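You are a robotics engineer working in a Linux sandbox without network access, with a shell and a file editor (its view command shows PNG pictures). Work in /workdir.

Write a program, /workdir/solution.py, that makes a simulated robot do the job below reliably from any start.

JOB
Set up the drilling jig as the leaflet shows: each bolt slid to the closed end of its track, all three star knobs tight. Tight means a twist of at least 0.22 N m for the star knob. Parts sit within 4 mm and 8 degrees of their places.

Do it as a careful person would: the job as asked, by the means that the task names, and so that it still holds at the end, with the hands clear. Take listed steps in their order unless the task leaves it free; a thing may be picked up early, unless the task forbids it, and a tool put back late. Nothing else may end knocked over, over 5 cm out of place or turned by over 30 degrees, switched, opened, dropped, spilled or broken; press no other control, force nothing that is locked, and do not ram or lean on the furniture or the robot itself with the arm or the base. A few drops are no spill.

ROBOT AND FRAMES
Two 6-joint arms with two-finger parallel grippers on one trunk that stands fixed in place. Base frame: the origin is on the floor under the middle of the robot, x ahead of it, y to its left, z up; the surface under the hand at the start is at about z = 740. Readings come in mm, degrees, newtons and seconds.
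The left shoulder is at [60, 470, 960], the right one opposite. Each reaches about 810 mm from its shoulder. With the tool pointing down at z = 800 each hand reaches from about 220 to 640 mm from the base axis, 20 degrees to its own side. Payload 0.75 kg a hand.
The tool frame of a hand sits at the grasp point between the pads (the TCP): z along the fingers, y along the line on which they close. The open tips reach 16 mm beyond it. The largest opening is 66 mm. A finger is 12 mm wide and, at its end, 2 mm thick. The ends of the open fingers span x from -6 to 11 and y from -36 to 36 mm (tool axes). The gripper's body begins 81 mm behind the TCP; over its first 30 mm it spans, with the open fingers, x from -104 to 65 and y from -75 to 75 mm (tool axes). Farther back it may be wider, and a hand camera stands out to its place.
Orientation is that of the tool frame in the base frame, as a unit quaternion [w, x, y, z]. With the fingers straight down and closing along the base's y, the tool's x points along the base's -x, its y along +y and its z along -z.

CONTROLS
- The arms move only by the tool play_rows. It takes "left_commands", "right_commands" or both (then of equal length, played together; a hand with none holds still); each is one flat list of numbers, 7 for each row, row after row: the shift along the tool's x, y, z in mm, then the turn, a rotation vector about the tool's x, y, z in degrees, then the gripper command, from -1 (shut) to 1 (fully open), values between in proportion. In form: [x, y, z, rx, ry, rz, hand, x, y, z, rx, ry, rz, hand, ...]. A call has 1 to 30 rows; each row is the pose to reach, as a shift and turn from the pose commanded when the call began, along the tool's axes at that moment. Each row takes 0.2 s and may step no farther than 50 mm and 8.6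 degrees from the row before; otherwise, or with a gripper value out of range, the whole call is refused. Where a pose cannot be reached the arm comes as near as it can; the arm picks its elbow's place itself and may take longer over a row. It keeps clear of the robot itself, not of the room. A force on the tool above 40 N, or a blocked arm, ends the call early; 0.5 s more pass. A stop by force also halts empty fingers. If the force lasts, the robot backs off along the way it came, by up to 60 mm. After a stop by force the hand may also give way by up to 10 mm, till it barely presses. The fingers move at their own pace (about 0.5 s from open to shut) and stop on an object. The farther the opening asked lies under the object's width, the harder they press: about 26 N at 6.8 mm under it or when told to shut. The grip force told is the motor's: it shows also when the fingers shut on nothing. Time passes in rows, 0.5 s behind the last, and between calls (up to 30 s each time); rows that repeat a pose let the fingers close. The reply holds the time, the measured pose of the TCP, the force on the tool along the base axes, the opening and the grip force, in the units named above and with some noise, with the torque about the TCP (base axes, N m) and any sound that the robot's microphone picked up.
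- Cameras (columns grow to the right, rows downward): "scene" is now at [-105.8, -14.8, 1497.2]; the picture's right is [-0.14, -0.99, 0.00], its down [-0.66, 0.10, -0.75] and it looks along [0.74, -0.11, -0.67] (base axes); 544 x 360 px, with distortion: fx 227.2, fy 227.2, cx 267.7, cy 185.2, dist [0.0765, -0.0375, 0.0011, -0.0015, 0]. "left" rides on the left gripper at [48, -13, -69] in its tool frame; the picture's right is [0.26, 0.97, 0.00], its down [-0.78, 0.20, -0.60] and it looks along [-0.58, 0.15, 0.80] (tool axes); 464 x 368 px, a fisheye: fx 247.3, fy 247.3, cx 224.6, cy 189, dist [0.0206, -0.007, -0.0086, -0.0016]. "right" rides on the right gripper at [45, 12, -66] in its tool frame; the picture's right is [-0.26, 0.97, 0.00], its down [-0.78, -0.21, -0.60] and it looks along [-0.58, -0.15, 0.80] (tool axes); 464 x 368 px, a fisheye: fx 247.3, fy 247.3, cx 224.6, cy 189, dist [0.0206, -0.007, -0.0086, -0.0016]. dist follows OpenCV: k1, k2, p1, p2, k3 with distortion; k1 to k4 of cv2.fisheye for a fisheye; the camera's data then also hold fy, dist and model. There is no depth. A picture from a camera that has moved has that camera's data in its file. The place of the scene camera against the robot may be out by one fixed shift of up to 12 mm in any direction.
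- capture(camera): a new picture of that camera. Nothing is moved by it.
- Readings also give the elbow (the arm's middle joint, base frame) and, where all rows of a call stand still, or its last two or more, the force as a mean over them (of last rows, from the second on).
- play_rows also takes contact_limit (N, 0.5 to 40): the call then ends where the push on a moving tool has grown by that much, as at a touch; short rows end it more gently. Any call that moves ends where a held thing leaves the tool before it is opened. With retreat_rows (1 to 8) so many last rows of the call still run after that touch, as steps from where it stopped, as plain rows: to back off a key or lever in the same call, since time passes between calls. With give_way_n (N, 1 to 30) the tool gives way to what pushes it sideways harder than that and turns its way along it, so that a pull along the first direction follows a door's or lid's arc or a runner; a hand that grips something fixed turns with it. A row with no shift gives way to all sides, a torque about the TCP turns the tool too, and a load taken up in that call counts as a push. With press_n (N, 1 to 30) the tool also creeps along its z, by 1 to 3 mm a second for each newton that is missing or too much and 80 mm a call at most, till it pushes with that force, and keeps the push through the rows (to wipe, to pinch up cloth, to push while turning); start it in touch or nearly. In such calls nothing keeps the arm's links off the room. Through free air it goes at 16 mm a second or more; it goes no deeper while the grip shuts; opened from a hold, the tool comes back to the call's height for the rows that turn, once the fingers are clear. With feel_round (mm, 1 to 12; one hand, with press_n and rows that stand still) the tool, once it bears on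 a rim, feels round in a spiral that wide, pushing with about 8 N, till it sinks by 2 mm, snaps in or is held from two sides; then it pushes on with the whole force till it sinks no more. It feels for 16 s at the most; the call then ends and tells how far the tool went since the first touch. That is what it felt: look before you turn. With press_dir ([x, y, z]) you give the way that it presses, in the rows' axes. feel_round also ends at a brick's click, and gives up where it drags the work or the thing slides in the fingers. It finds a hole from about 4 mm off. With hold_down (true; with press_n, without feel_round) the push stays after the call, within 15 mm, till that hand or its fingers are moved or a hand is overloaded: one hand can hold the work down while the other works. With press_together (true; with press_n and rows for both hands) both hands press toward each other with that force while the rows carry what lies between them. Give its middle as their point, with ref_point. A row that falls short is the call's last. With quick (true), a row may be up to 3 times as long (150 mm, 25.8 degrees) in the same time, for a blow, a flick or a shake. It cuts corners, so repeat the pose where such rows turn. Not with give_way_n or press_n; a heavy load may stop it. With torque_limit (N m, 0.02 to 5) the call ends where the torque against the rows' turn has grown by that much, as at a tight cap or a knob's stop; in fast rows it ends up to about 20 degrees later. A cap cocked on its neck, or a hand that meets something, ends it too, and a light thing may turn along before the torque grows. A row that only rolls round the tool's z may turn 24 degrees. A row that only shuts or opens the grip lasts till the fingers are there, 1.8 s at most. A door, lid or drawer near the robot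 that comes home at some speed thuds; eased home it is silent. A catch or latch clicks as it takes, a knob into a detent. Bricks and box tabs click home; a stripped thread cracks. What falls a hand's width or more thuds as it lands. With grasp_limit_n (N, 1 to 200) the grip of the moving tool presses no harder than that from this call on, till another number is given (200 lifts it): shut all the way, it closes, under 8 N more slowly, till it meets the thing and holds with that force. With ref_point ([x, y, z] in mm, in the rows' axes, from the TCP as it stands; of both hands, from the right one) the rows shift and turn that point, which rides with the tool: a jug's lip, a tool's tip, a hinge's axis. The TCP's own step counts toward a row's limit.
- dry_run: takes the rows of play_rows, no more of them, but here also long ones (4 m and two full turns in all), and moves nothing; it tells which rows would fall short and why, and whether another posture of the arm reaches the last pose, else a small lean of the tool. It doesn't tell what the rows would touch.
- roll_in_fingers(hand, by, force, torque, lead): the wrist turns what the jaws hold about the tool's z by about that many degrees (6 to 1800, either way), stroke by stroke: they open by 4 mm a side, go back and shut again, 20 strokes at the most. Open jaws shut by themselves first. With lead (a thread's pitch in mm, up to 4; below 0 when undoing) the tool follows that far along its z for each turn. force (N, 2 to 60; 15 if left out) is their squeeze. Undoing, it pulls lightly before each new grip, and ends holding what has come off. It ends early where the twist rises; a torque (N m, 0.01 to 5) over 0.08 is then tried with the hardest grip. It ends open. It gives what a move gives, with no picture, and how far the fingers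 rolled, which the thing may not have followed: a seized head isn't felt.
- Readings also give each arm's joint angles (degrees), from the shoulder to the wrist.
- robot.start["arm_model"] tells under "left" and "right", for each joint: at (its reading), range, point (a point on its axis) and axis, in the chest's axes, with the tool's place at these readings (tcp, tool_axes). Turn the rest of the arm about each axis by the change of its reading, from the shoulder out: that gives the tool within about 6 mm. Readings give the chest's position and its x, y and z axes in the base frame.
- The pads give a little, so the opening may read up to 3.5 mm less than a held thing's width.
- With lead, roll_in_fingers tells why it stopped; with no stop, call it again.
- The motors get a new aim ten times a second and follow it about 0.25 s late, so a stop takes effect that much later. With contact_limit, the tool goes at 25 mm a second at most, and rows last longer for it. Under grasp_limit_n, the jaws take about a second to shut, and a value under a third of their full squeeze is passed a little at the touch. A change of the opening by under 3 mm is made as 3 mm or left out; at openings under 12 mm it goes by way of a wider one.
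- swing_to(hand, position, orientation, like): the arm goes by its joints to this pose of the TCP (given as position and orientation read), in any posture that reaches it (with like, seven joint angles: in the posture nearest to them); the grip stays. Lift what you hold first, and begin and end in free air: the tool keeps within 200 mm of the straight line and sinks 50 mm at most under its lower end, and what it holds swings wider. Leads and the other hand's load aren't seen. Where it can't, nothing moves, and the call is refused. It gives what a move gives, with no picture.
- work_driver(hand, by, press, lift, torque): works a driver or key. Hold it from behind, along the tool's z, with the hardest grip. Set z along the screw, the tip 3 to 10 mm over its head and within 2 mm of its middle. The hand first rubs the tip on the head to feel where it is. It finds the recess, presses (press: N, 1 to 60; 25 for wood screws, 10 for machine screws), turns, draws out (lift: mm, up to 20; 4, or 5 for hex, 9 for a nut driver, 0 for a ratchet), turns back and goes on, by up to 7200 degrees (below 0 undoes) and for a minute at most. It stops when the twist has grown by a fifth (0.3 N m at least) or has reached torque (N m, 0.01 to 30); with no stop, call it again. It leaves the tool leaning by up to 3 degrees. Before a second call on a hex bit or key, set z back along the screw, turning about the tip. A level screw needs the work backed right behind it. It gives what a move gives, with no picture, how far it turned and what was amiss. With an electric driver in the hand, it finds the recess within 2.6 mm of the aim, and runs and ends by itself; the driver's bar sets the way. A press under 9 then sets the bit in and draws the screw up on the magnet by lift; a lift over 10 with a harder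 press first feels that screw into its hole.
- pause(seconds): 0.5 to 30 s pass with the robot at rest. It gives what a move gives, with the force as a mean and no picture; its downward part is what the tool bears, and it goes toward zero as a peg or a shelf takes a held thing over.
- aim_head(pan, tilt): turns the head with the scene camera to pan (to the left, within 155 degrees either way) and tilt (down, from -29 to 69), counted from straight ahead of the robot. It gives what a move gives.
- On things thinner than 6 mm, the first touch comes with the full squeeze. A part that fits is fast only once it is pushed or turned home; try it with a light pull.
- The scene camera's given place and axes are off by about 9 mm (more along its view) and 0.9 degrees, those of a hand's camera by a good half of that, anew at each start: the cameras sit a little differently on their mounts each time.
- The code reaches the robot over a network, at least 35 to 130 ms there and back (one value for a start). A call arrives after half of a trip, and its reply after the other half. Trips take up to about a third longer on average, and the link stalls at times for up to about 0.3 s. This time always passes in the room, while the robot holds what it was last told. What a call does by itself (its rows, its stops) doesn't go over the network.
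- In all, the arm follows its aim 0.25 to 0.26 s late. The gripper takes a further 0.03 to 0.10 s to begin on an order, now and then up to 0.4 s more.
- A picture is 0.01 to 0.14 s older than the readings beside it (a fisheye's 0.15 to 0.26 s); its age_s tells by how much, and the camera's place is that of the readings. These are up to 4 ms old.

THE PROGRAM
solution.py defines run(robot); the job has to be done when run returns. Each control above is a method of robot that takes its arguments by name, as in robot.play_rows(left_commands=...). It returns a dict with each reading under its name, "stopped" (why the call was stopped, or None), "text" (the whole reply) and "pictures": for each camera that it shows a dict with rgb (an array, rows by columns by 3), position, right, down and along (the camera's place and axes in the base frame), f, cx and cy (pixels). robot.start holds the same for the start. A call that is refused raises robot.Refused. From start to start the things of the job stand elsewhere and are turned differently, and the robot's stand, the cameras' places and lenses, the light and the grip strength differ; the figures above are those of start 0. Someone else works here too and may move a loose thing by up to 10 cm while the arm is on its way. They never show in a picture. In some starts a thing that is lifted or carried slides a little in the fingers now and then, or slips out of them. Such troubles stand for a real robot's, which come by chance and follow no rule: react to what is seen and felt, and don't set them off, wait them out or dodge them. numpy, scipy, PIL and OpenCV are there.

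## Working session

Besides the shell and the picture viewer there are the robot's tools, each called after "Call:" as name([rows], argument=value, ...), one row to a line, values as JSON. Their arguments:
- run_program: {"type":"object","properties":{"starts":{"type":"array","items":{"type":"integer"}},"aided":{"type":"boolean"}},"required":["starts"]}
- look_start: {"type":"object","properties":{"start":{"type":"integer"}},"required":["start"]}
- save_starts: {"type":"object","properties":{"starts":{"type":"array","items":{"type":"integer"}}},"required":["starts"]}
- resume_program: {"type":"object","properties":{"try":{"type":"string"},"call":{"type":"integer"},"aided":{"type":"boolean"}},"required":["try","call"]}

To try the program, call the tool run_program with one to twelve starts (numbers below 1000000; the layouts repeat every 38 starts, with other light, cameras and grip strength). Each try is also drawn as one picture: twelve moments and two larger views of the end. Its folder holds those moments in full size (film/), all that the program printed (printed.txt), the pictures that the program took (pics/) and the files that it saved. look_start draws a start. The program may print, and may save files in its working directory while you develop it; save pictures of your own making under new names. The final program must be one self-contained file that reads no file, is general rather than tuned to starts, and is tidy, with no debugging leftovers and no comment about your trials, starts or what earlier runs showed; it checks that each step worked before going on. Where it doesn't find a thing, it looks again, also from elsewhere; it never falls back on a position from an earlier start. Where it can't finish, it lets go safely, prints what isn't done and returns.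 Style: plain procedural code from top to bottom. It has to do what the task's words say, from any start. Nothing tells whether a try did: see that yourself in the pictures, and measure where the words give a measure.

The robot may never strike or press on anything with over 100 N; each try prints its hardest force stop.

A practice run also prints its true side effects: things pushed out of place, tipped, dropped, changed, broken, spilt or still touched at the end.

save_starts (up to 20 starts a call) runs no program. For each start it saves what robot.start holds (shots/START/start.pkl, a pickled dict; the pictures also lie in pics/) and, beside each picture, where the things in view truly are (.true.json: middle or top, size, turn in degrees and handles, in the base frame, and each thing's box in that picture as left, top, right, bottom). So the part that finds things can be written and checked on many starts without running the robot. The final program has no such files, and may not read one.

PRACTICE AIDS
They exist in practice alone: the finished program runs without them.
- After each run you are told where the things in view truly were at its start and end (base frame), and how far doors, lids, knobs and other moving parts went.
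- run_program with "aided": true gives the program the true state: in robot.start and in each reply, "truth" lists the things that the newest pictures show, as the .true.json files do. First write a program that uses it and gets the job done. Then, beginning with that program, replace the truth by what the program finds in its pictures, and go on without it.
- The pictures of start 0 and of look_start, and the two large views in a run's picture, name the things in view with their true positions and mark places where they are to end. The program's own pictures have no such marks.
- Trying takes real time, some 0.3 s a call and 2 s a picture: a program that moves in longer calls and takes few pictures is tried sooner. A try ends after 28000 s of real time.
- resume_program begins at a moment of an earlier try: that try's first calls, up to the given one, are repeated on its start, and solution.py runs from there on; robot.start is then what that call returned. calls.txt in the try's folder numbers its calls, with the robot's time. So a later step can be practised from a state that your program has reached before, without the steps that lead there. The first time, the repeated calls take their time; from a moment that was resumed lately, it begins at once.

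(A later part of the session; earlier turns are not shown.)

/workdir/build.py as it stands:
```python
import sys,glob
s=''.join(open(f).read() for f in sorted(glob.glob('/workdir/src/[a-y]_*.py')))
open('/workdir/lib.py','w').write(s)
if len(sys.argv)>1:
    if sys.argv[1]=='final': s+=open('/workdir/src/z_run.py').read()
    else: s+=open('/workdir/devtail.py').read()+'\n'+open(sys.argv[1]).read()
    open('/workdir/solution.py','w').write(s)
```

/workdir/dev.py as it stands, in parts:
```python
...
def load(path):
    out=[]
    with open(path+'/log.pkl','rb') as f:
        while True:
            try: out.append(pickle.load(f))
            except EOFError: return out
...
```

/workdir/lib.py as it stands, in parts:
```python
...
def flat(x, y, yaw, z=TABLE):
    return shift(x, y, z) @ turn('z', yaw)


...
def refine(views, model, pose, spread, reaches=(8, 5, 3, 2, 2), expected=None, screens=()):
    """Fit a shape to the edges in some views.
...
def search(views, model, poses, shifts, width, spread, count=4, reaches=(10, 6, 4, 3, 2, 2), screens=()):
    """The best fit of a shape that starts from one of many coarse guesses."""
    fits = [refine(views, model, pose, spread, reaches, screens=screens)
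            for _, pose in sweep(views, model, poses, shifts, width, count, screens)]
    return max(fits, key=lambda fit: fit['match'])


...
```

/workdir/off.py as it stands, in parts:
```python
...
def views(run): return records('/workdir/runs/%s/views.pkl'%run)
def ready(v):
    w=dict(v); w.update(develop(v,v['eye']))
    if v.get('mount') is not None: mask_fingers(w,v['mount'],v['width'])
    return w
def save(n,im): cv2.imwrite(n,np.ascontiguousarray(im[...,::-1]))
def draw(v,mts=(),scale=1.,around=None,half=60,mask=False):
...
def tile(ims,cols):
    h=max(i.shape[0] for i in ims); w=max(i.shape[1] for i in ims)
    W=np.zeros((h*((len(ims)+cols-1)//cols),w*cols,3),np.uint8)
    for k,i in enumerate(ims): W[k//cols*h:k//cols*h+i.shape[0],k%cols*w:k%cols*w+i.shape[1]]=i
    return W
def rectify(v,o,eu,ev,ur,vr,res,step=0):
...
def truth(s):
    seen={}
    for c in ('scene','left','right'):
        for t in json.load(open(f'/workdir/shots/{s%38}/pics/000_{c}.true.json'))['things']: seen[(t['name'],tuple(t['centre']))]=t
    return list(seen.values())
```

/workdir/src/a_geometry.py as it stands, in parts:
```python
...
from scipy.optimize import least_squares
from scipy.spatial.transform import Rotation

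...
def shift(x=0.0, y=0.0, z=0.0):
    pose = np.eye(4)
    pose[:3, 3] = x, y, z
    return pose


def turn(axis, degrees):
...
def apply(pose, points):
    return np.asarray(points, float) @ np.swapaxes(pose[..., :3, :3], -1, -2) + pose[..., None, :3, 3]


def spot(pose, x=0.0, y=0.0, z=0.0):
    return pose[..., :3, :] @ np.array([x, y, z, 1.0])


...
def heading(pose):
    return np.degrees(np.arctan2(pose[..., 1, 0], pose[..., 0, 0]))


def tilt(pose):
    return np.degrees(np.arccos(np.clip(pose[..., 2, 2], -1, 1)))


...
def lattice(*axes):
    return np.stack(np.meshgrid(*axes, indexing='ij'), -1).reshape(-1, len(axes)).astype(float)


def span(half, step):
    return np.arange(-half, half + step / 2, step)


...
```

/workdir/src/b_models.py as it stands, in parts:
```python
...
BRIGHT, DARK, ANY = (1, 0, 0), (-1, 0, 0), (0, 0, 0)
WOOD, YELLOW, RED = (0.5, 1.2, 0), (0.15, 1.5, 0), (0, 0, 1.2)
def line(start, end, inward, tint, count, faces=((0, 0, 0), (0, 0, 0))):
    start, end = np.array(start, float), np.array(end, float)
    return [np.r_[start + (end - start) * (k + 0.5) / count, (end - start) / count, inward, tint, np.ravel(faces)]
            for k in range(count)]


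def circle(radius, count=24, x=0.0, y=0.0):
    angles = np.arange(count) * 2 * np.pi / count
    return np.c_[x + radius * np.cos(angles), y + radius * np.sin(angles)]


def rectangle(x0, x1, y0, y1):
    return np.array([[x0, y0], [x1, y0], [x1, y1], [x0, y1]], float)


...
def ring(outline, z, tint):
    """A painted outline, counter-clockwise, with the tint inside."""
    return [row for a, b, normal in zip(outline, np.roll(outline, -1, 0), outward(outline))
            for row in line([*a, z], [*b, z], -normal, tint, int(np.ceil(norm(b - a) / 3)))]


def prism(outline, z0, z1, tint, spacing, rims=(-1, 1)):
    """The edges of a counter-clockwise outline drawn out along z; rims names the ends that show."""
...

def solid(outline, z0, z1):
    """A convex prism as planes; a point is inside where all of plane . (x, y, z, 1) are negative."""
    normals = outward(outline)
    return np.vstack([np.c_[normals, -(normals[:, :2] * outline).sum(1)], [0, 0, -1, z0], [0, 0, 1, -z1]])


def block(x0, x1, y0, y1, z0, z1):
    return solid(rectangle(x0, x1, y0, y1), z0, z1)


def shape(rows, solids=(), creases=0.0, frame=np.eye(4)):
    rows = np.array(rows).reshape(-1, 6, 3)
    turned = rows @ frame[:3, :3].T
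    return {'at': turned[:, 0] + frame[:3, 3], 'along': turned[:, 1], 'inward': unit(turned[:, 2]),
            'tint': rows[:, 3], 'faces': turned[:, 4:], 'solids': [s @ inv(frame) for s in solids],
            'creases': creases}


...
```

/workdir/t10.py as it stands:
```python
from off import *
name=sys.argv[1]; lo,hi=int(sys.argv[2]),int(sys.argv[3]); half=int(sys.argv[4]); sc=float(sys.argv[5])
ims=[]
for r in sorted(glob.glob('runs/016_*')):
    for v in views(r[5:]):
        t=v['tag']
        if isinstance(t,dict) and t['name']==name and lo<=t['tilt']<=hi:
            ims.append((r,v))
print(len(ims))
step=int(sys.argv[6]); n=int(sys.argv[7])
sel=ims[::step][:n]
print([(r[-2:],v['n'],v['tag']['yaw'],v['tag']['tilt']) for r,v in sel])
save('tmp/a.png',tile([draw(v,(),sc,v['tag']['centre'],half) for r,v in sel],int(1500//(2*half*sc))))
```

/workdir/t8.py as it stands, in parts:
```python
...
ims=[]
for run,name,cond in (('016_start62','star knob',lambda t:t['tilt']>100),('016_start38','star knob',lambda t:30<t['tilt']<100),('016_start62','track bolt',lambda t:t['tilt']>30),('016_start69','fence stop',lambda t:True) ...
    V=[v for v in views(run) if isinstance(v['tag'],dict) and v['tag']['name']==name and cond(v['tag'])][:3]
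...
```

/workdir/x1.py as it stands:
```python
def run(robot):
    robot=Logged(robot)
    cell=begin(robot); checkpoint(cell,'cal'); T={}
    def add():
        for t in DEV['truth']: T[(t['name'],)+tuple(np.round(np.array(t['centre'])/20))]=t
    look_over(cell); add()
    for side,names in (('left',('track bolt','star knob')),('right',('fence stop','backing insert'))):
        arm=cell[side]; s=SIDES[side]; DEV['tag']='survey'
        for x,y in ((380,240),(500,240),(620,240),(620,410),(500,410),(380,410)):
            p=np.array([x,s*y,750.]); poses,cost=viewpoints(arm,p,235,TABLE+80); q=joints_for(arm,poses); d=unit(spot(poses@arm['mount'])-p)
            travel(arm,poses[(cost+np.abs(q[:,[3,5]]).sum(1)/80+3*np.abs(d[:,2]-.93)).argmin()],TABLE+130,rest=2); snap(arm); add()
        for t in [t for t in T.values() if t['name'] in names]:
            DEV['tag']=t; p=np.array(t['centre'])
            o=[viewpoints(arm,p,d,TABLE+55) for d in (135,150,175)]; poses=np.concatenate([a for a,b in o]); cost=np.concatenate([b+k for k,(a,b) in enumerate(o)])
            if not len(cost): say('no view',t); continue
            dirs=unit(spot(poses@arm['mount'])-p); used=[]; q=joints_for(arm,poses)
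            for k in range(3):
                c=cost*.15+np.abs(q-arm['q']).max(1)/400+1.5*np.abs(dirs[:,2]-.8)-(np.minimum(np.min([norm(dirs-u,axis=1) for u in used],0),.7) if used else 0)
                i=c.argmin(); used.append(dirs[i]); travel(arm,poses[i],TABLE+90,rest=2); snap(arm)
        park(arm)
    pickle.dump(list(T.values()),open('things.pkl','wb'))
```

View /workdir/tmp/a.png

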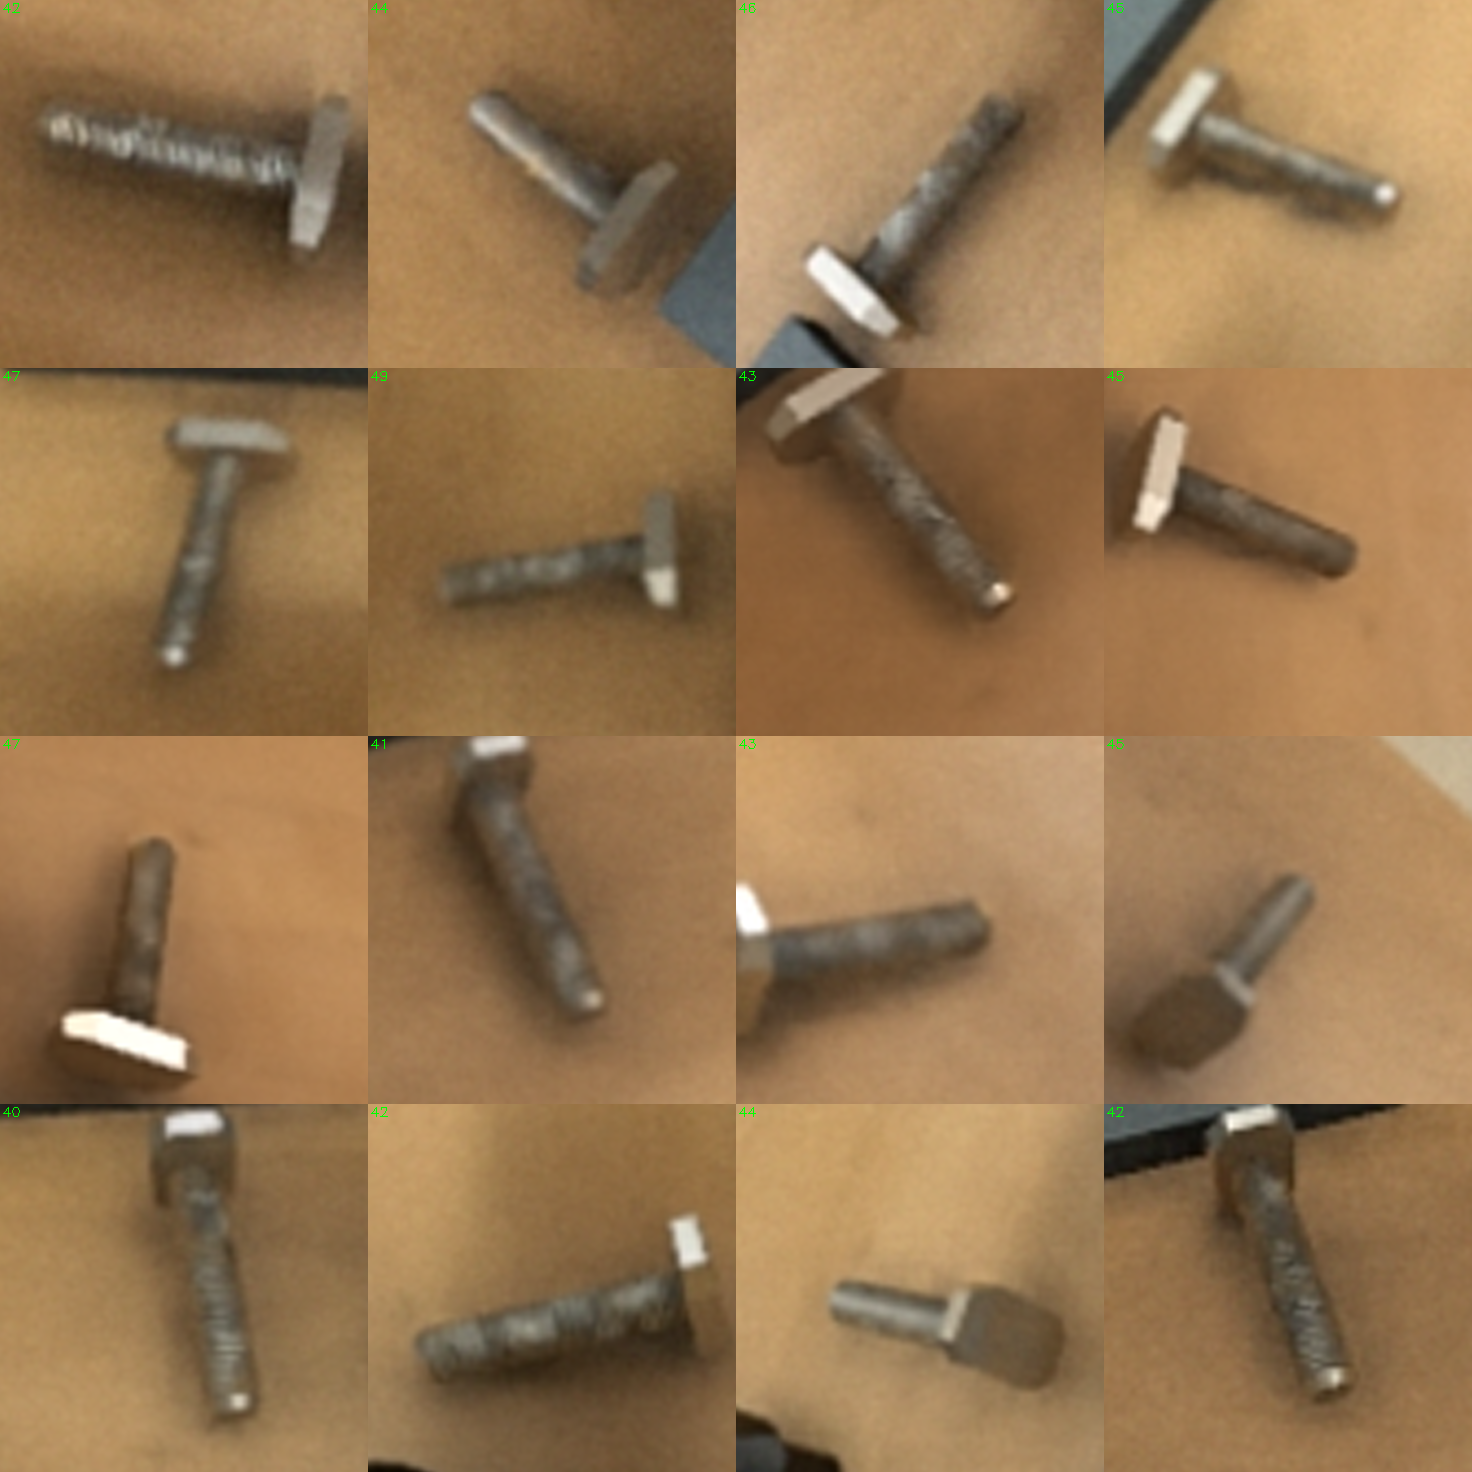

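```bash
cd /workdir && python - <<'E'
s=open('src/a_geometry.py').read()
s=s.replace("from scipy.spatial.transform import Rotation","from scipy.spatial import ConvexHull\nfrom scipy.spatial.transform import Rotation")
open('src/a_geometry.py','w').write(s)
s=open('src/b_models.py').read()
s=s.replace('''def solid(outline, z0, z1):''','''def convex(layers, tint, spacing):
    """The edges and planes of the convex body around some outlines, each at its own height."""
    points = np.concatenate([np.c_[outline, np.full(len(outline), z)] for outline, z in layers])
    hull, rows = ConvexHull(points), []
    for k, (corners, neighbours) in enumerate(zip(hull.simplices, hull.neighbors)):
        for opposite, other in enumerate(neighbours):
            faces = hull.equations[[k, other], :3]
            if other > k and faces[0] @ faces[1] < 0.9999:
                a, b = points[np.delete(corners, opposite)]
                rows += line(a, b, -faces.sum(0), tint, int(np.ceil(norm(b - a) / spacing)), faces)
    return rows, np.unique(hull.equations.round(5) + 0.0, axis=0)


def solid(outline, z0, z1):''')
open('src/b_models.py','w').write(s)
E
python build.py; cat > mod.py <<'E'
from off import *
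def bolt_p(P):
    hw,hl,sl,nw,th,n0,n1,r,ch,L=[P[k] for k in 'hw hl sl nw th n0 n1 r ch L'.split()]
    mid,nose=rectangle(-hw,hw,-sl,sl),rectangle(-nw,nw,-hl,hl)
    head,hp=convex([(mid,0),(mid,th),(nose,n0),(nose,n1)],ANY,1.5)
    sh,sp=convex([(circle(r,16),th-1),(circle(r,16),L-ch),(circle(r-ch,16),L)],ANY,1.5)
    return shape(head+sh,[hp,sp],0.3)
BOLT0=dict(hw=6,hl=11,sl=7,nw=4,th=4,n0=0.01,n1=2.5,r=3.7,ch=1,L=40)
def knob_p(P):
    R,A,B,z0,H,hr,cap,hole=[P[k] for k in 'R A B z0 H hr cap hole'.split()]
    a=np.arange(60)*np.pi/30
    star=circle(1,60)*(R+A*np.cos(6*a)+B*np.cos(12*a))[:,None]
    rows=prism(star,z0,H,DARK,2.5)+prism(circle(hr,20),0,z0,DARK,2.5,(-1,))+ring(circle(cap,24),H+.3,BRIGHT)
    solids=[solid(circle(hr,20),0,z0+1),solid(circle(R-A,12),z0,H)]+[solid(star[np.arange(k-4,k+5)%60].tolist()+[[0,0]] and np.vstack([star[np.arange(k-3,k+4)%60],[[0,0]]]),z0,H) for k in range(0,60,10)]
    return shape(rows,solids,0.15)
KNOB0=dict(R=17.2,A=2.6,B=0.0,z0=22,H=37,hr=9,cap=7.3,hole=4)
def stop_p(P):
    w,back,front,leg,th,H,hole=[P[k] for k in 'w back front leg th H hole'.split()]
    out=np.array([[back,0],[back,th],[front,th],[front,th-H],[front+leg,th-H],[front+leg,0]],float)
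    F=np.array([[0,0,1,0],[1,0,0,0],[0,1,0,0],[0,0,0,1.]])
    rows=prism(out,-w,w,RED,2.5)
    rows+=[r for z in (0,th) for r in (lambda R:[np.r_[np.array(x).reshape(6,3)[:,[1,2,0]][:3].ravel(),x[9:]] for x in R])(ring(circle(hole,16),z,DARK))]
    return shape(rows,[block(front,back,0,th,-w,w),block(front,front+leg,th-H,th,-w,w)],0.3,F)
STOP0=dict(w=18,back=15,front=-30,leg=13,th=15,H=48,hole=4.5)
def insert_p(P):
    rows,pl=convex([(rectangle(-P['h'],P['h'],-P['h'],P['h']),z) for z in (0,P['t'])],ANY,2.5)
    return shape(rows,[pl],0.6)
INSERT0=dict(h=25,t=11)
def rest(R,pts,z):
    T=R.copy(); T[2,3]=z-apply(R,pts)[:,2].min(); return T
def instances(name):
    out=[]
    for r in sorted(glob.glob('runs/016_*')):
        g={}
        for v in views(r[5:]):
            t=v['tag']
            if isinstance(t,dict) and t['name']==name: g.setdefault(tuple(t['centre']),[]).append(v)
        out+=[(r[-2:],vs[0]['tag'],vs) for vs in g.values()]
    return out
E
cat > t11.py <<'E'
from mod import *
kind=sys.argv[1]
name,mk,P,mid={'bolt':('track bolt',bolt_p,BOLT0,[0,0,20]),'knob':('star knob',knob_p,KNOB0,[0,0,18.5]),'stop':('fence stop',stop_p,STOP0,[0,-7.5,-9]),'insert':('backing insert',insert_p,INSERT0,[0,0,5.5])}[kind]
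M=mk(P); print(len(M['at'])); out=[]; ims=[]
I=instances(name)
if kind in('bolt','knob'): I=[i for i in I if i[1]['tilt']>5]+[i for i in I if i[1]['tilt']<=5][::3]
for r,t,vs in I:
    vs=[ready(v) for v in vs]; t0=time.time()
    tl=t['tilt']
    Rs=[turn('z',t['yaw'])] if tl==0 and kind!='knob' else [turn('z',a)@turn(ax,s*tl)@turn('z',k) for a in range(0,360,10) for ax,s in ((('x',1),('x',-1),('y',1),('y',-1)) if kind=='stop' else (('x',1),('y',1))) for k in (0,)]
    poses=[shift(*t['centre'])@R@shift(*-np.array(mid)) for R in Rs]
    f=search(vs,M,poses,lattice(span(8,2),span(8,2),span(6,3)),1.5,[5,5,5,6,6,6],5,(6,4,3,2,2))
    T=f['pose']; fs=[refine([v],M,T,[1.5,1.5,1.5,2,2,2],(4,3,2,2)) for v in vs]
    print(r,t['centre'],t['yaw'],tl,'|',spot(T,*mid)-t['centre'],'%.0f %.0f'%(heading(T),tilt(T)),'m %.2f'%f['match'],[round(x['match'],2) for x in fs],'%.1fs'%(time.time()-t0))
    out.append((r,t,[v['n'] for v in vs],T,[x['pose'] for x in fs])); k=len(out)%3
    ims.append(draw(vs[k],[(M,fs[k]['pose'])],3 if kind in('bolt','knob') else 2,spot(T,*mid),50 if kind in('bolt','knob') else 75))
pickle.dump(out,open('tmp/%s.pkl'%kind,'wb')); save('tmp/%s.png'%kind,tile(ims[:20],5))
E
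(python t11.py bolt > tmp/o1 2>&1; python t11.py stop >> tmp/o1 2>&1) & (python t11.py knob > tmp/o2 2>&1;  python t11.py insert >> tmp/o2 2>&1); wait; cat tmp/o1 tmp/o2
```

```text
576
41 [362.0, 458.0, 745.0] -90.0 94 | [ 3.3 -0.4  1.7] -64 92 m 0.31 [np.float64(0.41), np.float64(0.43), np.float64(0.29)] 0.5s
50 [369.0, 223.0, 745.0] -179.0 94 | [ 1.1 -1.3 -5.2] -2 96 m 0.32 [np.float64(0.38), np.float64(0.35), np.float64(0.36)] 0.5s
52 [373.0, 225.0, 745.0] 173.0 94 | [ 5.1 -4.9 -4.7] -15 93 m 0.37 [np.float64(0.31), np.float64(0.4), np.float64(0.45)] 0.5s
62 [364.0, 314.0, 748.0] 84.0 101 | [ 8.1 -1.8 -3.6] -95 103 m 0.42 [np.float64(0.39), np.float64(0.44), np.float64(0.47)] 0.5s
69 [371.0, 280.0, 748.0] 99.0 101 | [ 2.2 -4.3 -2.4] -81 101 m 0.42 [np.float64(0.42), np.float64(0.35), np.float64(0.61)] 0.5s
73 [423.0, 270.0, 748.0] 90.0 101 | [ 4.2 -1.7 -1.7] -90 102 m 0.39 [np.float64(0.55), np.float64(0.39), np.float64(0.49)] 0.5s
38 [440.0, 172.0, 769.0] -90.0 0 | [ 1.9  5.9 -1.1] -89 0 m 0.46 [np.float64(0.58), np.float64(0.39), np.float64(0.5)] 0.1s
41 [465.0, 323.0, 769.0] -90.0 0 | [ 3.9 -0.7  2.7] -90 1 m 0.43 [np.float64(0.52), np.float64(0.4), np.float64(0.53)] 0.1s
50 [620.0, 292.0, 760.0] -149.0 0 | [ 3.4  1.2 -2.6] -148 1 m 0.36 [np.float64(0.56), np.float64(0.36), np.float64(0.2)] 0.1s
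58 [391.0, 366.0, 760.0] -131.0 0 | [ 5.  -7.3  2. ] -131 1 m 0.52 [np.float64(0.46), np.float64(0.58), np.float64(0.55)] 0.1s
60 [390.0, 322.0, 769.0] -90.0 0 | [ 0.6 -3.5  1. ] -91 2 m 0.40 [np.float64(0.57), np.float64(0.6), np.float64(0.51)] 0.1s
61 [490.0, 223.0, 769.0] -90.0 0 | [-2.5 -3.6  0.8] -90 1 m 0.57 [np.float64(0.52), np.float64(0.62), np.float64(0.63)] 0.1s
62 [515.0, 273.0, 769.0] -90.0 0 | [ 7.5 -1.3 -3.4] -91 1 m 0.50 [np.float64(0.39), np.float64(0.51), np.float64(0.65)] 0.1s
64 [515.0, 173.0, 769.0] -90.0 0 | [ 6.6 -2.1 -1.7] -91 0 m 0.57 [np.float64(0.62), np.float64(0.53), np.float64(0.61)] 0.1s
69 [565.0, 261.0, 769.0] 87.0 0 | [ 2.  -4.5 -0.6] 86 1 m 0.55 [np.float64(0.5), np.float64(0.62), np.float64(0.69)] 0.1s
70 [583.0, 323.0, 769.0] -22.0 0 | [-4.1  4.1  2.1] -22 0 m 0.43 [np.float64(0.18), np.float64(0.6), np.float64(0.63)] 0.1s
276
38 [511.0, -519.0, 751.0] -95.0 44 | [ 2.8  7.8 -2. ] -94 45 m 0.42 [np.float64(0.64), np.float64(0.71), np.float64(0.68)] 0.9s
41 [365.0, -377.0, 751.0] 97.0 44 | [ 3.   1.9 -2.2] 98 43 m 0.44 [np.float64(0.76), np.float64(0.69), np.float64(0.18)] 0.9s
50 [612.0, -440.0, 760.0] 49.0 44 | [-0.3 -6.2 -4.2] 48 44 m 0.45 [np.float64(0.69), np.float64(0.57), np.float64(0.65)] 0.9s
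52 [511.0, -383.0, 760.0] -110.0 44 | [ 0.6 -2.2 -2.4] -110 43 m 0.45 [np.float64(0.61), np.float64(0.71), np.float64(0.8)] 0.9s
58 [561.0, -366.0, 751.0] -133.0 44 | [-4.6 -7.2 -2.1] -133 44 m 0.65 [np.float64(0.72), np.float64(0.71), np.float64(0.79)] 0.9s
60 [364.0, -360.0, 751.0] 10.0 44 | [-2.6 -1.8 -4.1] 9 48 m 0.41 [np.float64(0.58), np.float64(0.62), np.float64(0.52)] 0.9s
61 [508.0, -450.0, 758.0] 29.0 90 | [-6.3 -1.9 -0.9] 157 90 m 0.47 [np.float64(0.65), np.float64(0.65), np.float64(0.59)] 0.9s
62 [491.0, -353.0, 760.0] 70.0 44 | [1.  1.7 1.3] 72 44 m 0.42 [np.float64(0.63), np.float64(0.72), np.float64(0.76)] 0.9s
64 [630.0, -428.0, 760.0] -49.0 44 | [ 1.8 -3.2  0.3] -51 44 m 0.45 [np.float64(0.64), np.float64(0.68), np.float64(0.45)] 0.9s
69 [574.0, -416.0, 763.0] -2.0 90 | [-3.1 -8.7 -3.3] -3 91 m 0.50 [np.float64(0.68), np.float64(0.68), np.float64(0.67)] 1.0s
70 [545.0, -357.0, 758.0] -6.0 90 | [6.2 6.9 0.4] -160 91 m 0.50 [np.float64(0.61), np.float64(0.68), np.float64(0.64)] 0.9s
73 [591.0, -386.0, 755.0] -143.0 56 | [ 4.9  0.2 -0.7] -142 56 m 0.61 [np.float64(0.65), np.float64(0.73), np.float64(0.8)] 0.9s
724
38 [426.0, 297.0, 757.0] -13.0 69 | [ 1.5  4.4 -1.8] 91 70 m 0.55 [np.float64(0.69), np.float64(0.66), np.float64(0.63)] 0.7s
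50 [448.0, 354.0, 758.0] 172.0 180 | [ 2.2 -1.  -2. ] -129 179 m 0.56 [np.float64(0.67), np.float64(0.69), np.float64(0.7)] 0.7s
58 [430.0, 499.0, 758.0] 75.0 180 | [ 7.1 -9.1  2.1] 74 180 m 0.53 [np.float64(0.67), np.float64(0.68), np.float64(0.7)] 0.7s
58 [642.0, 500.0, 758.0] 91.0 180 | [  6.6 -11.7   3.3] -150 179 m 0.62 [np.float64(0.65), np.float64(0.68), np.float64(0.67)] 0.7s
60 [526.0, 494.0, 758.0] -74.0 180 | [ 0.7 -6.   0.6] 47 179 m 0.48 [np.float64(0.69), np.float64(0.71), np.float64(0.73)] 0.7s
62 [605.0, 467.0, 758.0] 81.0 180 | [ 8.3 -0.9 -2.4] -99 179 m 0.60 [np.float64(0.66), np.float64(0.7), np.float64(0.73)] 0.7s
64 [613.0, 356.0, 758.0] -110.0 180 | [ 6.5 -1.9 -1.6] -171 179 m 0.69 [np.float64(0.73), np.float64(0.7), np.float64(0.74)] 0.7s
69 [355.0, 235.0, 758.0] -176.0 180 | [ 3.6 -4.5 -1. ] -176 179 m 0.58 [np.float64(0.66), np.float64(0.73), np.float64(0.72)] 0.7s
73 [397.0, 374.0, 758.0] 147.0 180 | [ 3.7 -2.  -0.3] -33 178 m 0.52 [np.float64(0.68), np.float64(0.71), np.float64(0.72)] 0.7s
73 [749.0, 358.0, 758.0] 145.0 180 | [ 3.6  3.5 -4.2] 25 178 m 0.59 [np.float64(0.69), np.float64(0.74), np.float64(0.73)] 0.7s
38 [515.0, 247.0, 767.0] 90.0 0 | [1.4 6.9 0.2] -150 1 m 0.51 [np.float64(0.69), np.float64(0.74), np.float64(0.77)] 0.7s
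41 [465.0, 398.0, 767.0] 90.0 0 | [4.6 0.1 2.4] 31 1 m 0.65 [np.float64(0.71), np.float64(0.7), np.float64(0.7)] 0.7s
50 [590.0, 248.0, 767.0] 90.0 0 | [ 2.2  0.  -3.2] 30 1 m 0.60 [np.float64(0.79), np.float64(0.78), np.float64(0.74)] 0.7s
52 [598.0, 295.0, 767.0] -94.0 0 | [ 5.6 -4.2 -1.6] 147 1 m 0.63 [np.float64(0.76), np.float64(0.78), np.float64(0.79)] 0.7s
60 [465.0, 398.0, 767.0] 90.0 0 | [ 0.3 -6.1 -0.2] -31 2 m 0.51 [np.float64(0.76), np.float64(0.8), np.float64(0.74)] 0.7s
61 [640.0, 298.0, 767.0] 90.0 0 | [-2.7 -5.2  0.9] -30 1 m 0.59 [np.float64(0.77), np.float64(0.78), np.float64(0.41)] 0.7s
64 [391.0, 154.0, 758.0] 62.0 0 | [ 6.  -2.4 -0.8] -119 1 m 0.70 [np.float64(0.78), np.float64(0.79), np.float64(0.65)] 0.7s
69 [590.0, 346.0, 767.0] 95.0 0 | [ 2.5 -3.8 -1. ] -25 1 m 0.57 [np.float64(0.76), np.float64(0.78), np.float64(0.77)] 0.7s
70 [598.0, 398.0, 767.0] 91.0 0 | [-7.6  6.3  0.2] -148 1 m 0.45 [np.float64(0.76), np.float64(0.71), np.float64(0.77)] 0.7s
180
38 [409.0, -420.0, 754.0] -8.0 0 | [ 3.8  8.  -3. ] -8 0 m 0.66 [np.float64(0.78), np.float64(0.73), np.float64(0.8)] 0.1s
41 [452.0, -295.0, 754.0] -114.0 0 | [2.2 1.7 1.6] -114 1 m 0.45 [np.float64(0.76), np.float64(0.64), np.float64(0.56)] 0.1s
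50 [490.0, -435.0, 754.0] -136.0 0 | [-0.7 -6.2 -4.2] -136 1 m 0.66 [np.float64(0.46), np.float64(0.79), np.float64(0.86)] 0.1s
52 [488.0, -479.0, 745.0] 150.0 0 | [ 0.6 -1.5 -2.6] 150 1 m 0.51 [np.float64(0.72), np.float64(0.69), np.float64(0.81)] 0.1s
58 [451.0, -363.0, 745.0] -73.0 0 | [-4.5 -6.6 -2.5] -73 1 m 0.67 [np.float64(0.82), np.float64(0.82), np.float64(0.51)] 0.1s
60 [351.0, -260.0, 754.0] -129.0 0 | [-2.6 -1.7 -2.1] -130 1 m 0.65 [np.float64(0.75), np.float64(0.77), np.float64(0.83)] 0.1s
61 [422.0, -405.0, 754.0] 51.0 0 | [-5.2 -1.9 -0.7] 51 1 m 0.59 [np.float64(0.79), np.float64(0.83), np.float64(0.81)] 0.1s
62 [426.0, -411.0, 745.0] 100.0 0 | [ 1.7 -0.6 -1. ] 101 1 m 0.47 [np.float64(0.69), np.float64(0.72), np.float64(0.77)] 0.1s
64 [605.0, -527.0, 745.0] 145.0 0 | [ 3.  -2.6 -0.8] 144 1 m 0.60 [np.float64(0.53), np.float64(0.69), np.float64(0.87)] 0.1s
69 [369.0, -310.0, 754.0] 68.0 0 | [-1.  -3.9 -1.9] 67 1 m 0.54 [np.float64(0.7), np.float64(0.69), np.float64(0.85)] 0.1s
70 [348.0, -283.0, 754.0] -87.0 0 | [ 3.7  2.5 -0.8] -86 1 m 0.66 [np.float64(0.7), np.float64(0.79), np.float64(0.86)] 0.1s
73 [420.0, -324.0, 754.0] 108.0 0 | [4.9 0.5 0. ] 108 1 m 0.64 [np.float64(0.82), np.float64(0.82), np.float64(0.84)] 0.1s
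```

View /workdir/tmp/bolt.png

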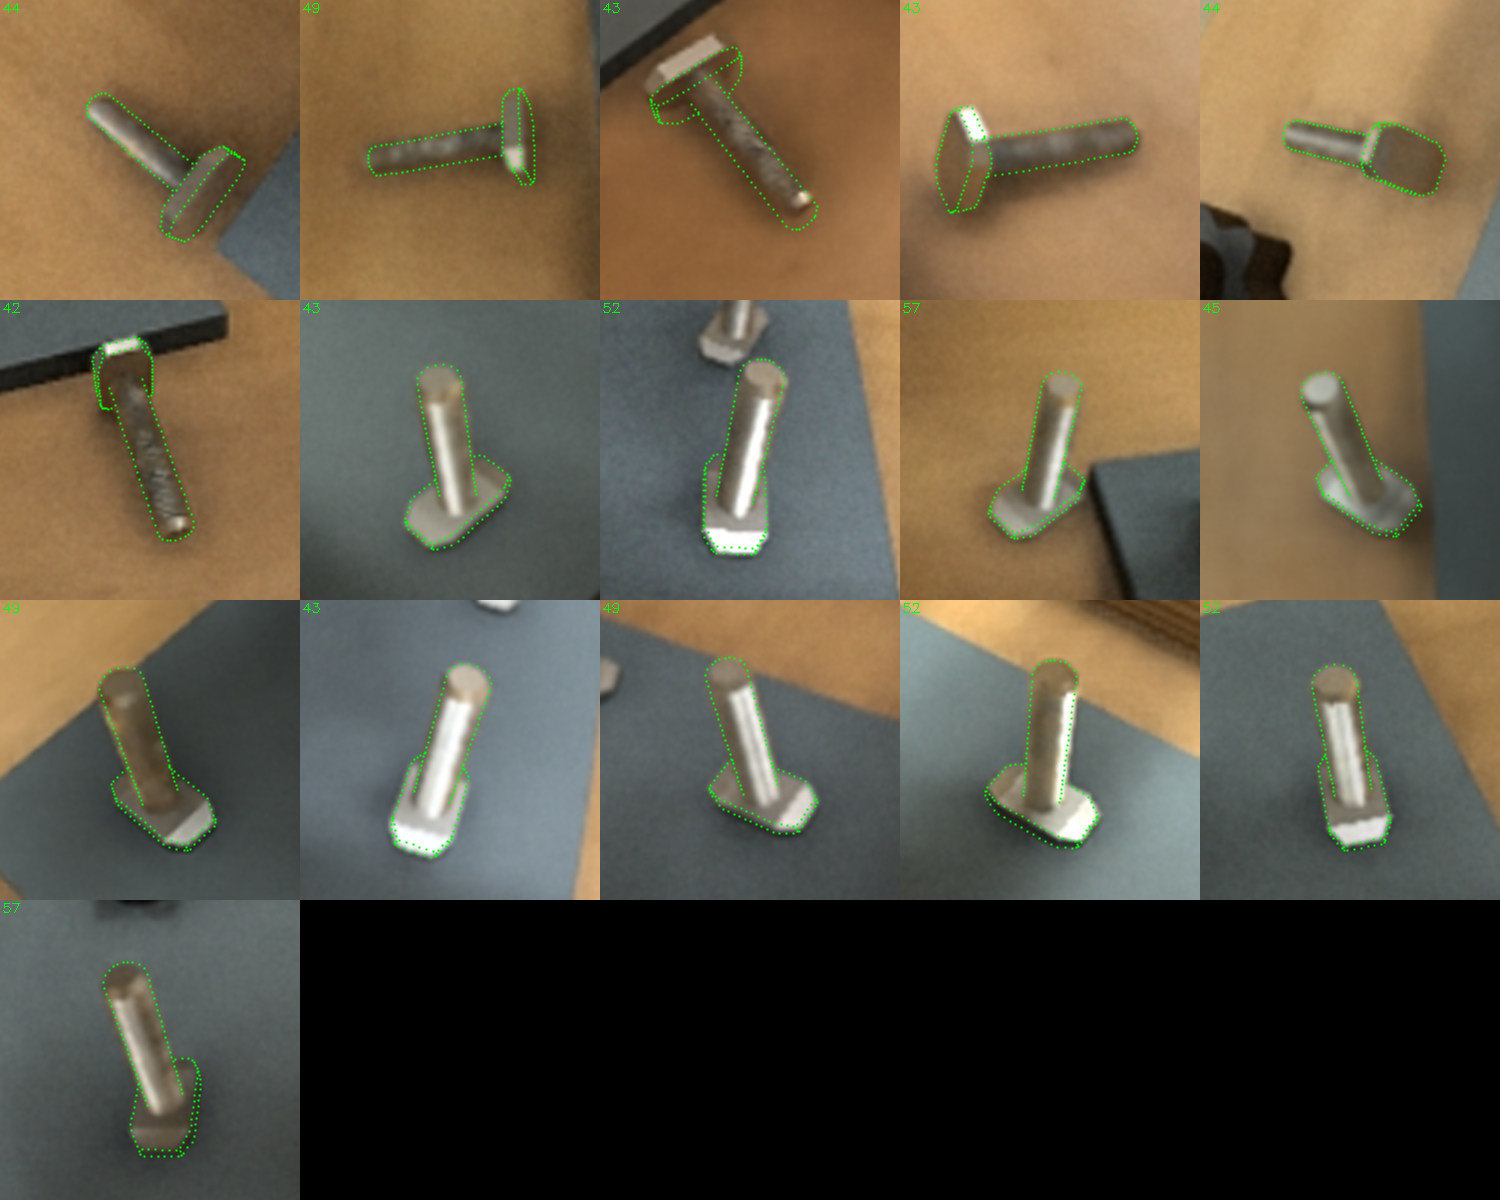

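View /workdir/tmp/knob.png

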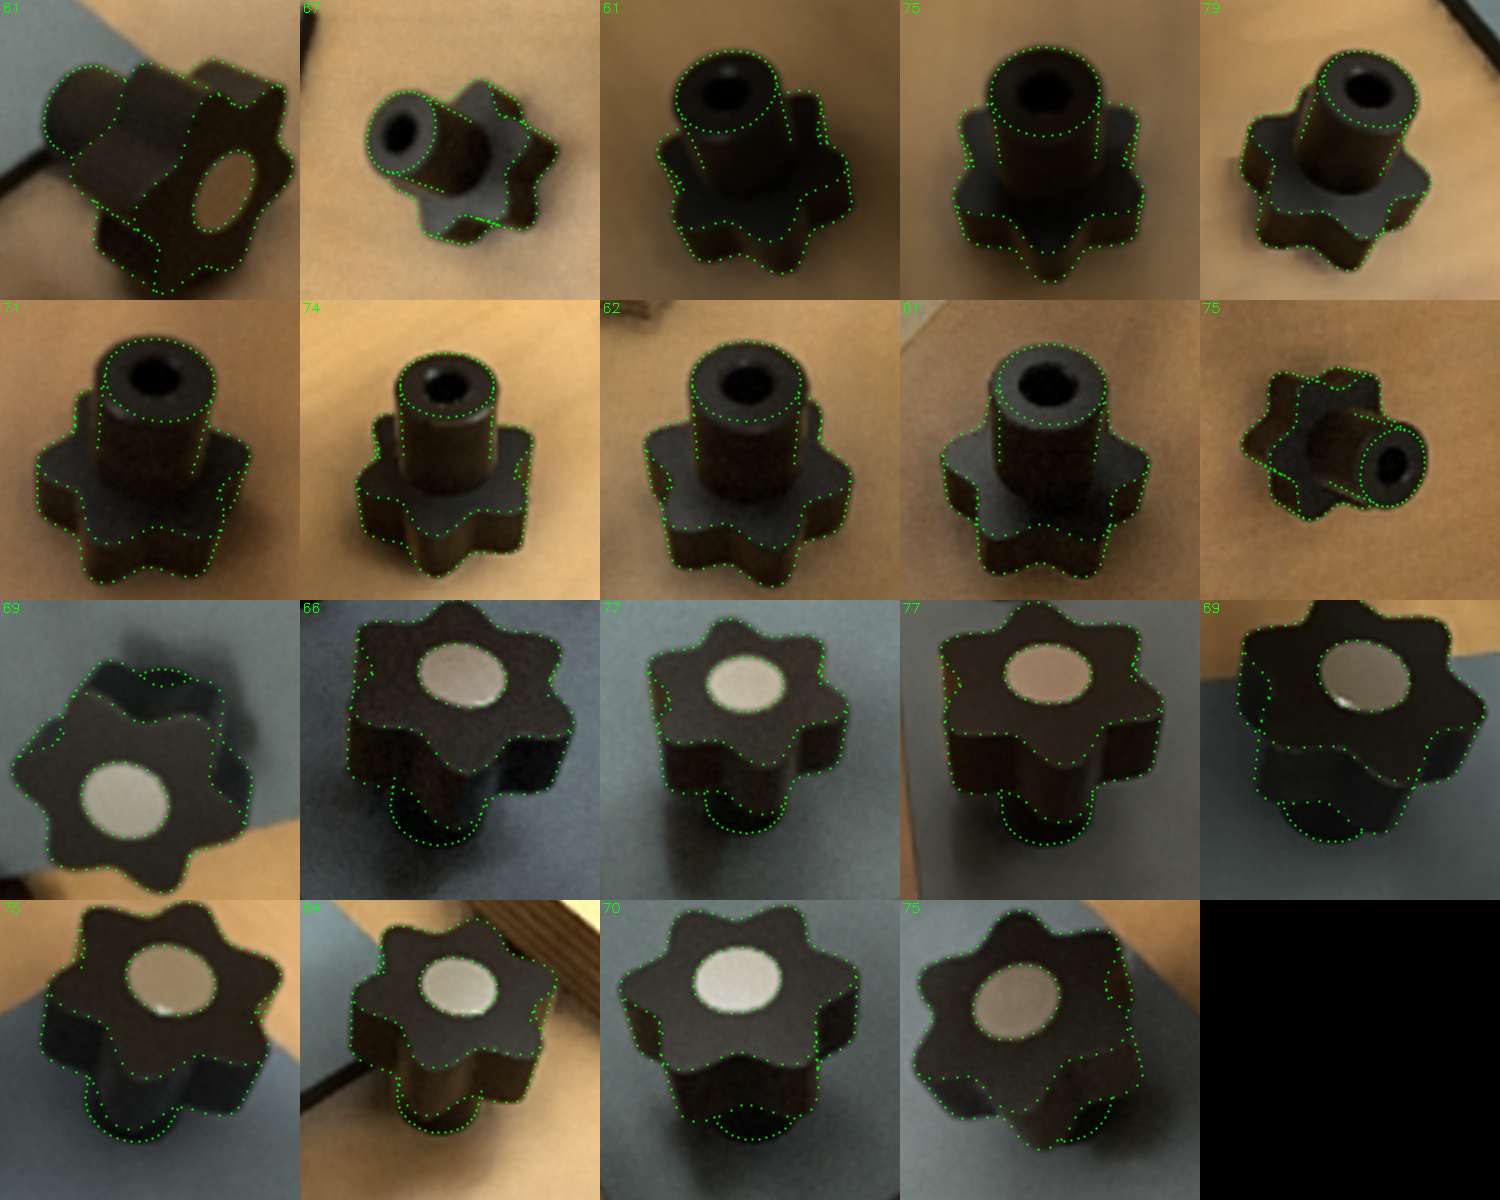

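```bash
cd /workdir && cat > t12.py <<'E'
from mod import *
kind=sys.argv[1]
name,mk,P,free={'bolt':('track bolt',bolt_p,BOLT0,'r sl nw th n0 n1 ch hw hl'),'knob':('star knob',knob_p,KNOB0,'R A B z0 hr cap'),'stop':('fence stop',stop_p,STOP0,'back front leg th hole H'),'insert':('backing insert',insert_p,INSERT0,'t')}[kind]
D=[]
for r,t,ns,T,Ts in pickle.load(open('tmp/%s.pkl'%kind,'rb')):
    V={v['n']:v for v in views('016_start'+r)}
    D+=[[ready(V[n]),X] for n,X in zip(ns,Ts)]
def score(P,keep=False):
    M=mk(P); s=[]
    for d in D:
        f=refine([d[0]],M,d[1],[3,3,3,2,2,2],(3,2,2)); s.append(f['match'])
        if keep: d[1]=f['pose']
    return np.mean(s)
for it,step in enumerate((.6,.4,.3)):
    for k in free.split():
        xs=P[k]+step*np.array([-1.5,-.5,.5,1.5])*(2 if k in('z0','sl','th','leg','back','front') else 1)
        if k in('n0','ch'): xs=np.maximum(xs,.02)
        ys=[score(dict(P,**{k:x})) for x in xs]
        c=np.polyfit(xs,ys,2); P[k]=float(np.clip(-c[1]/2/c[0],xs[0],xs[-1]) if c[0]<0 else xs[np.argmax(ys)])
    print(kind,round(score(P,True),3),{k:round(x,2) for k,x in P.items()},flush=True)
E
(python t12.py bolt > tmp/o1 2>&1; python t12.py stop >> tmp/o1 2>&1) & (python t12.py knob > tmp/o2 2>&1;  python t12.py insert >> tmp/o2 2>&1); wait; cat tmp/o1 tmp/o2
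```

```text
bolt 0.498 {'hw': 5.96, 'hl': 10.9, 'sl': 7.18, 'nw': 3.59, 'th': 3.82, 'n0': 0.24, 'n1': 3.4, 'r': 3.66, 'ch': 0.86, 'L': 40}
bolt 0.536 {'hw': 5.91, 'hl': 10.92, 'sl': 7.23, 'nw': 3.53, 'th': 4.84, 'n0': 0.56, 'n1': 3.62, 'r': 3.96, 'ch': 0.92, 'L': 40}
bolt 0.543 {'hw': 5.92, 'hl': 10.92, 'sl': 7.11, 'nw': 3.52, 'th': 4.64, 'n0': 0.55, 'n1': 3.61, 'r': 3.94, 'ch': 1.28, 'L': 40}
stop 0.71 {'w': 18, 'back': 15.06, 'front': -29.64, 'leg': 13.54, 'th': 16.8, 'H': 47.98, 'hole': 4.33}
stop 0.758 {'w': 18, 'back': 15.68, 'front': -29.33, 'leg': 13.69, 'th': 18.0, 'H': 48.13, 'hole': 4.66}
stop 0.766 {'w': 18, 'back': 16.14, 'front': -29.29, 'leg': 13.92, 'th': 17.98, 'H': 48.22, 'hole': 4.64}
knob 0.797 {'R': 16.93, 'A': 2.7, 'B': 0.09, 'z0': 22.3, 'H': 37, 'hr': 9.79, 'cap': 7.22, 'hole': 4}
knob 0.811 {'R': 17.12, 'A': 2.7, 'B': 0.1, 'z0': 22.24, 'H': 37, 'hr': 9.77, 'cap': 7.27, 'hole': 4}
knob 0.813 {'R': 17.12, 'A': 2.71, 'B': 0.12, 'z0': 22.23, 'H': 37, 'hr': 9.79, 'cap': 7.29, 'hole': 4}
insert 0.797 {'h': 25, 't': 10.1}
insert 0.81 {'h': 25, 't': 9.75}
insert 0.812 {'h': 25, 't': 9.73}
```

```bash
cd /workdir && python t10.py "backing insert" 0 180 80 2.3 3 12
```

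```text
36
[('38', 91, -8.0, 0), ('41', 91, -114.0, 0), ('50', 94, -136.0, 0), ('52', 92, 150.0, 0), ('58', 93, -73.0, 0), ('60', 94, -129.0, 0), ('61', 92, 51.0, 0), ('62', 90, 100.0, 0), ('64', 91, 145.0, 0), ('69', 89, 68.0, 0), ('70', 92, -87.0, 0), ('73', 92, 108.0, 0)]
```

View /workdir/tmp/a.png

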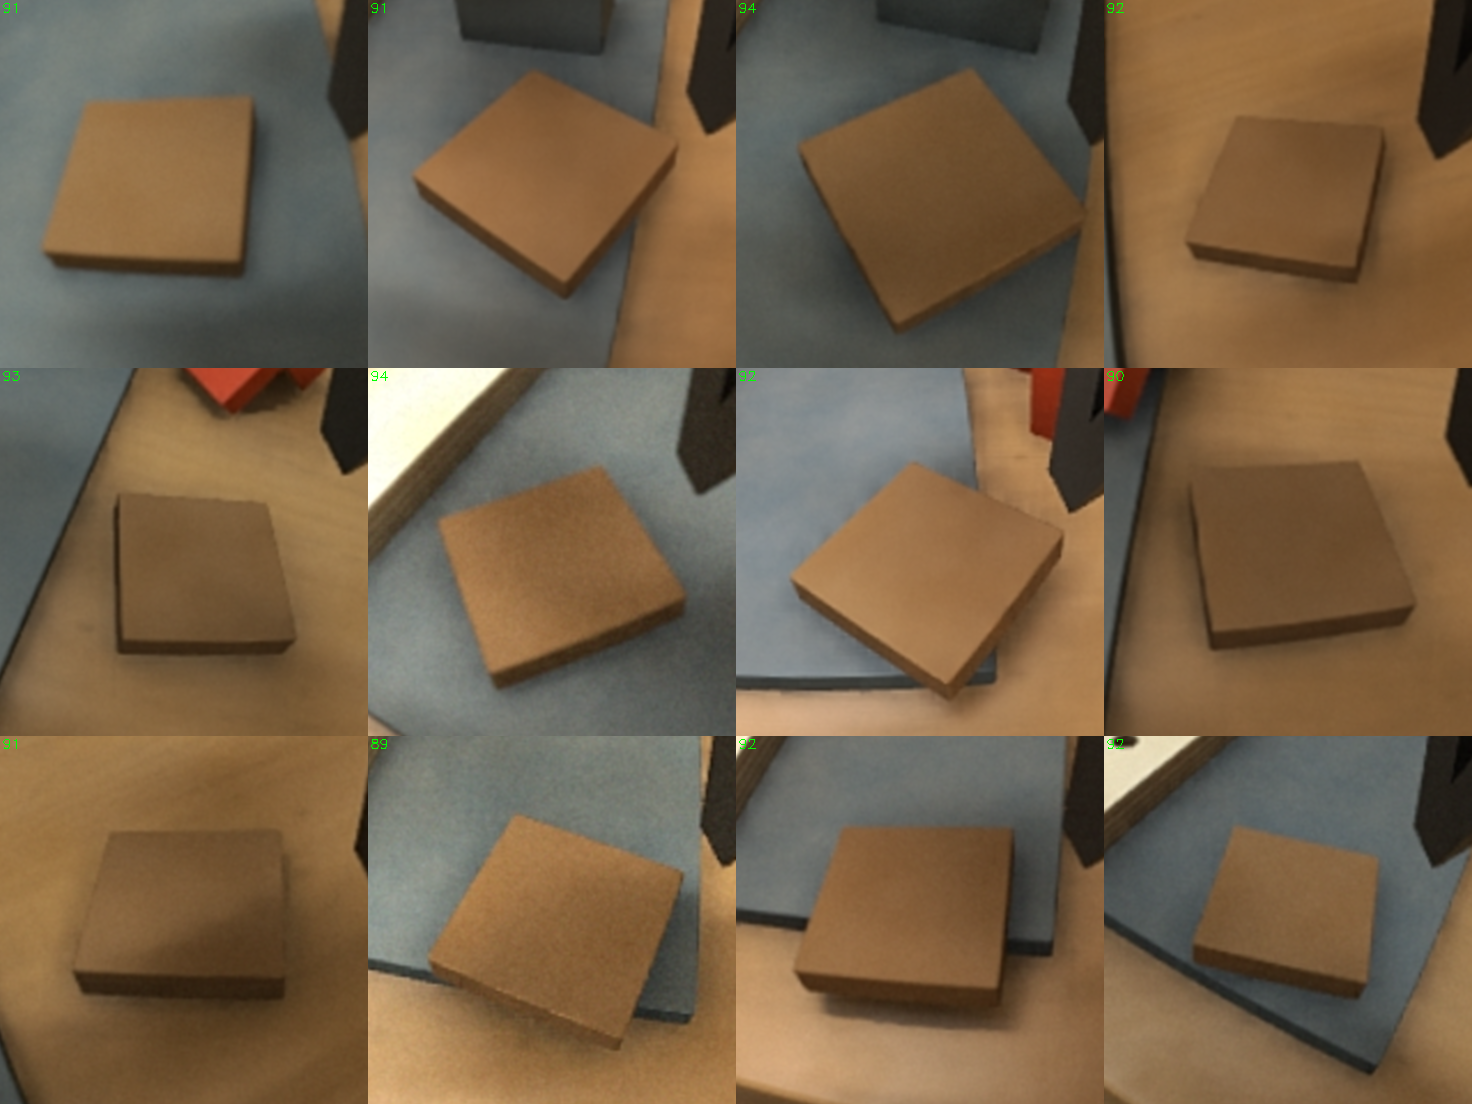

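```bash
cd /workdir && python - <<'E'
from off import *
for s in range(38):
    T={t['name']:t for t in truth(s)}
    print(s,[(T[n]['centre'][:2],T[n]['yaw']) for n in ('knob board','fence board','jig base','leaflet')])
ims=[]
for r in ('016_start38','016_start52','016_start64'):
    t=[t for t in pickle.load(open('runs/%s/things.pkl'%r,'rb')) if t['name']=='fence board'][0]
    F=flat(*t['centre'][:2],t['yaw'])
    vs=[v for v in views(r) if v['tag']=='survey' and v['side']=='right']
    for v in (vs[3],vs[4]):
        ims.append(rectify(v,spot(F,z=43),F[:3,0],F[:3,1],(-120,120),(-170,170),.7,20))
save('tmp/a.png',tile(ims,3))
E
```

```text
Traceback (most recent call last):
  File "<stdin>", line 4, in <module>
KeyError: 'leaflet'
```

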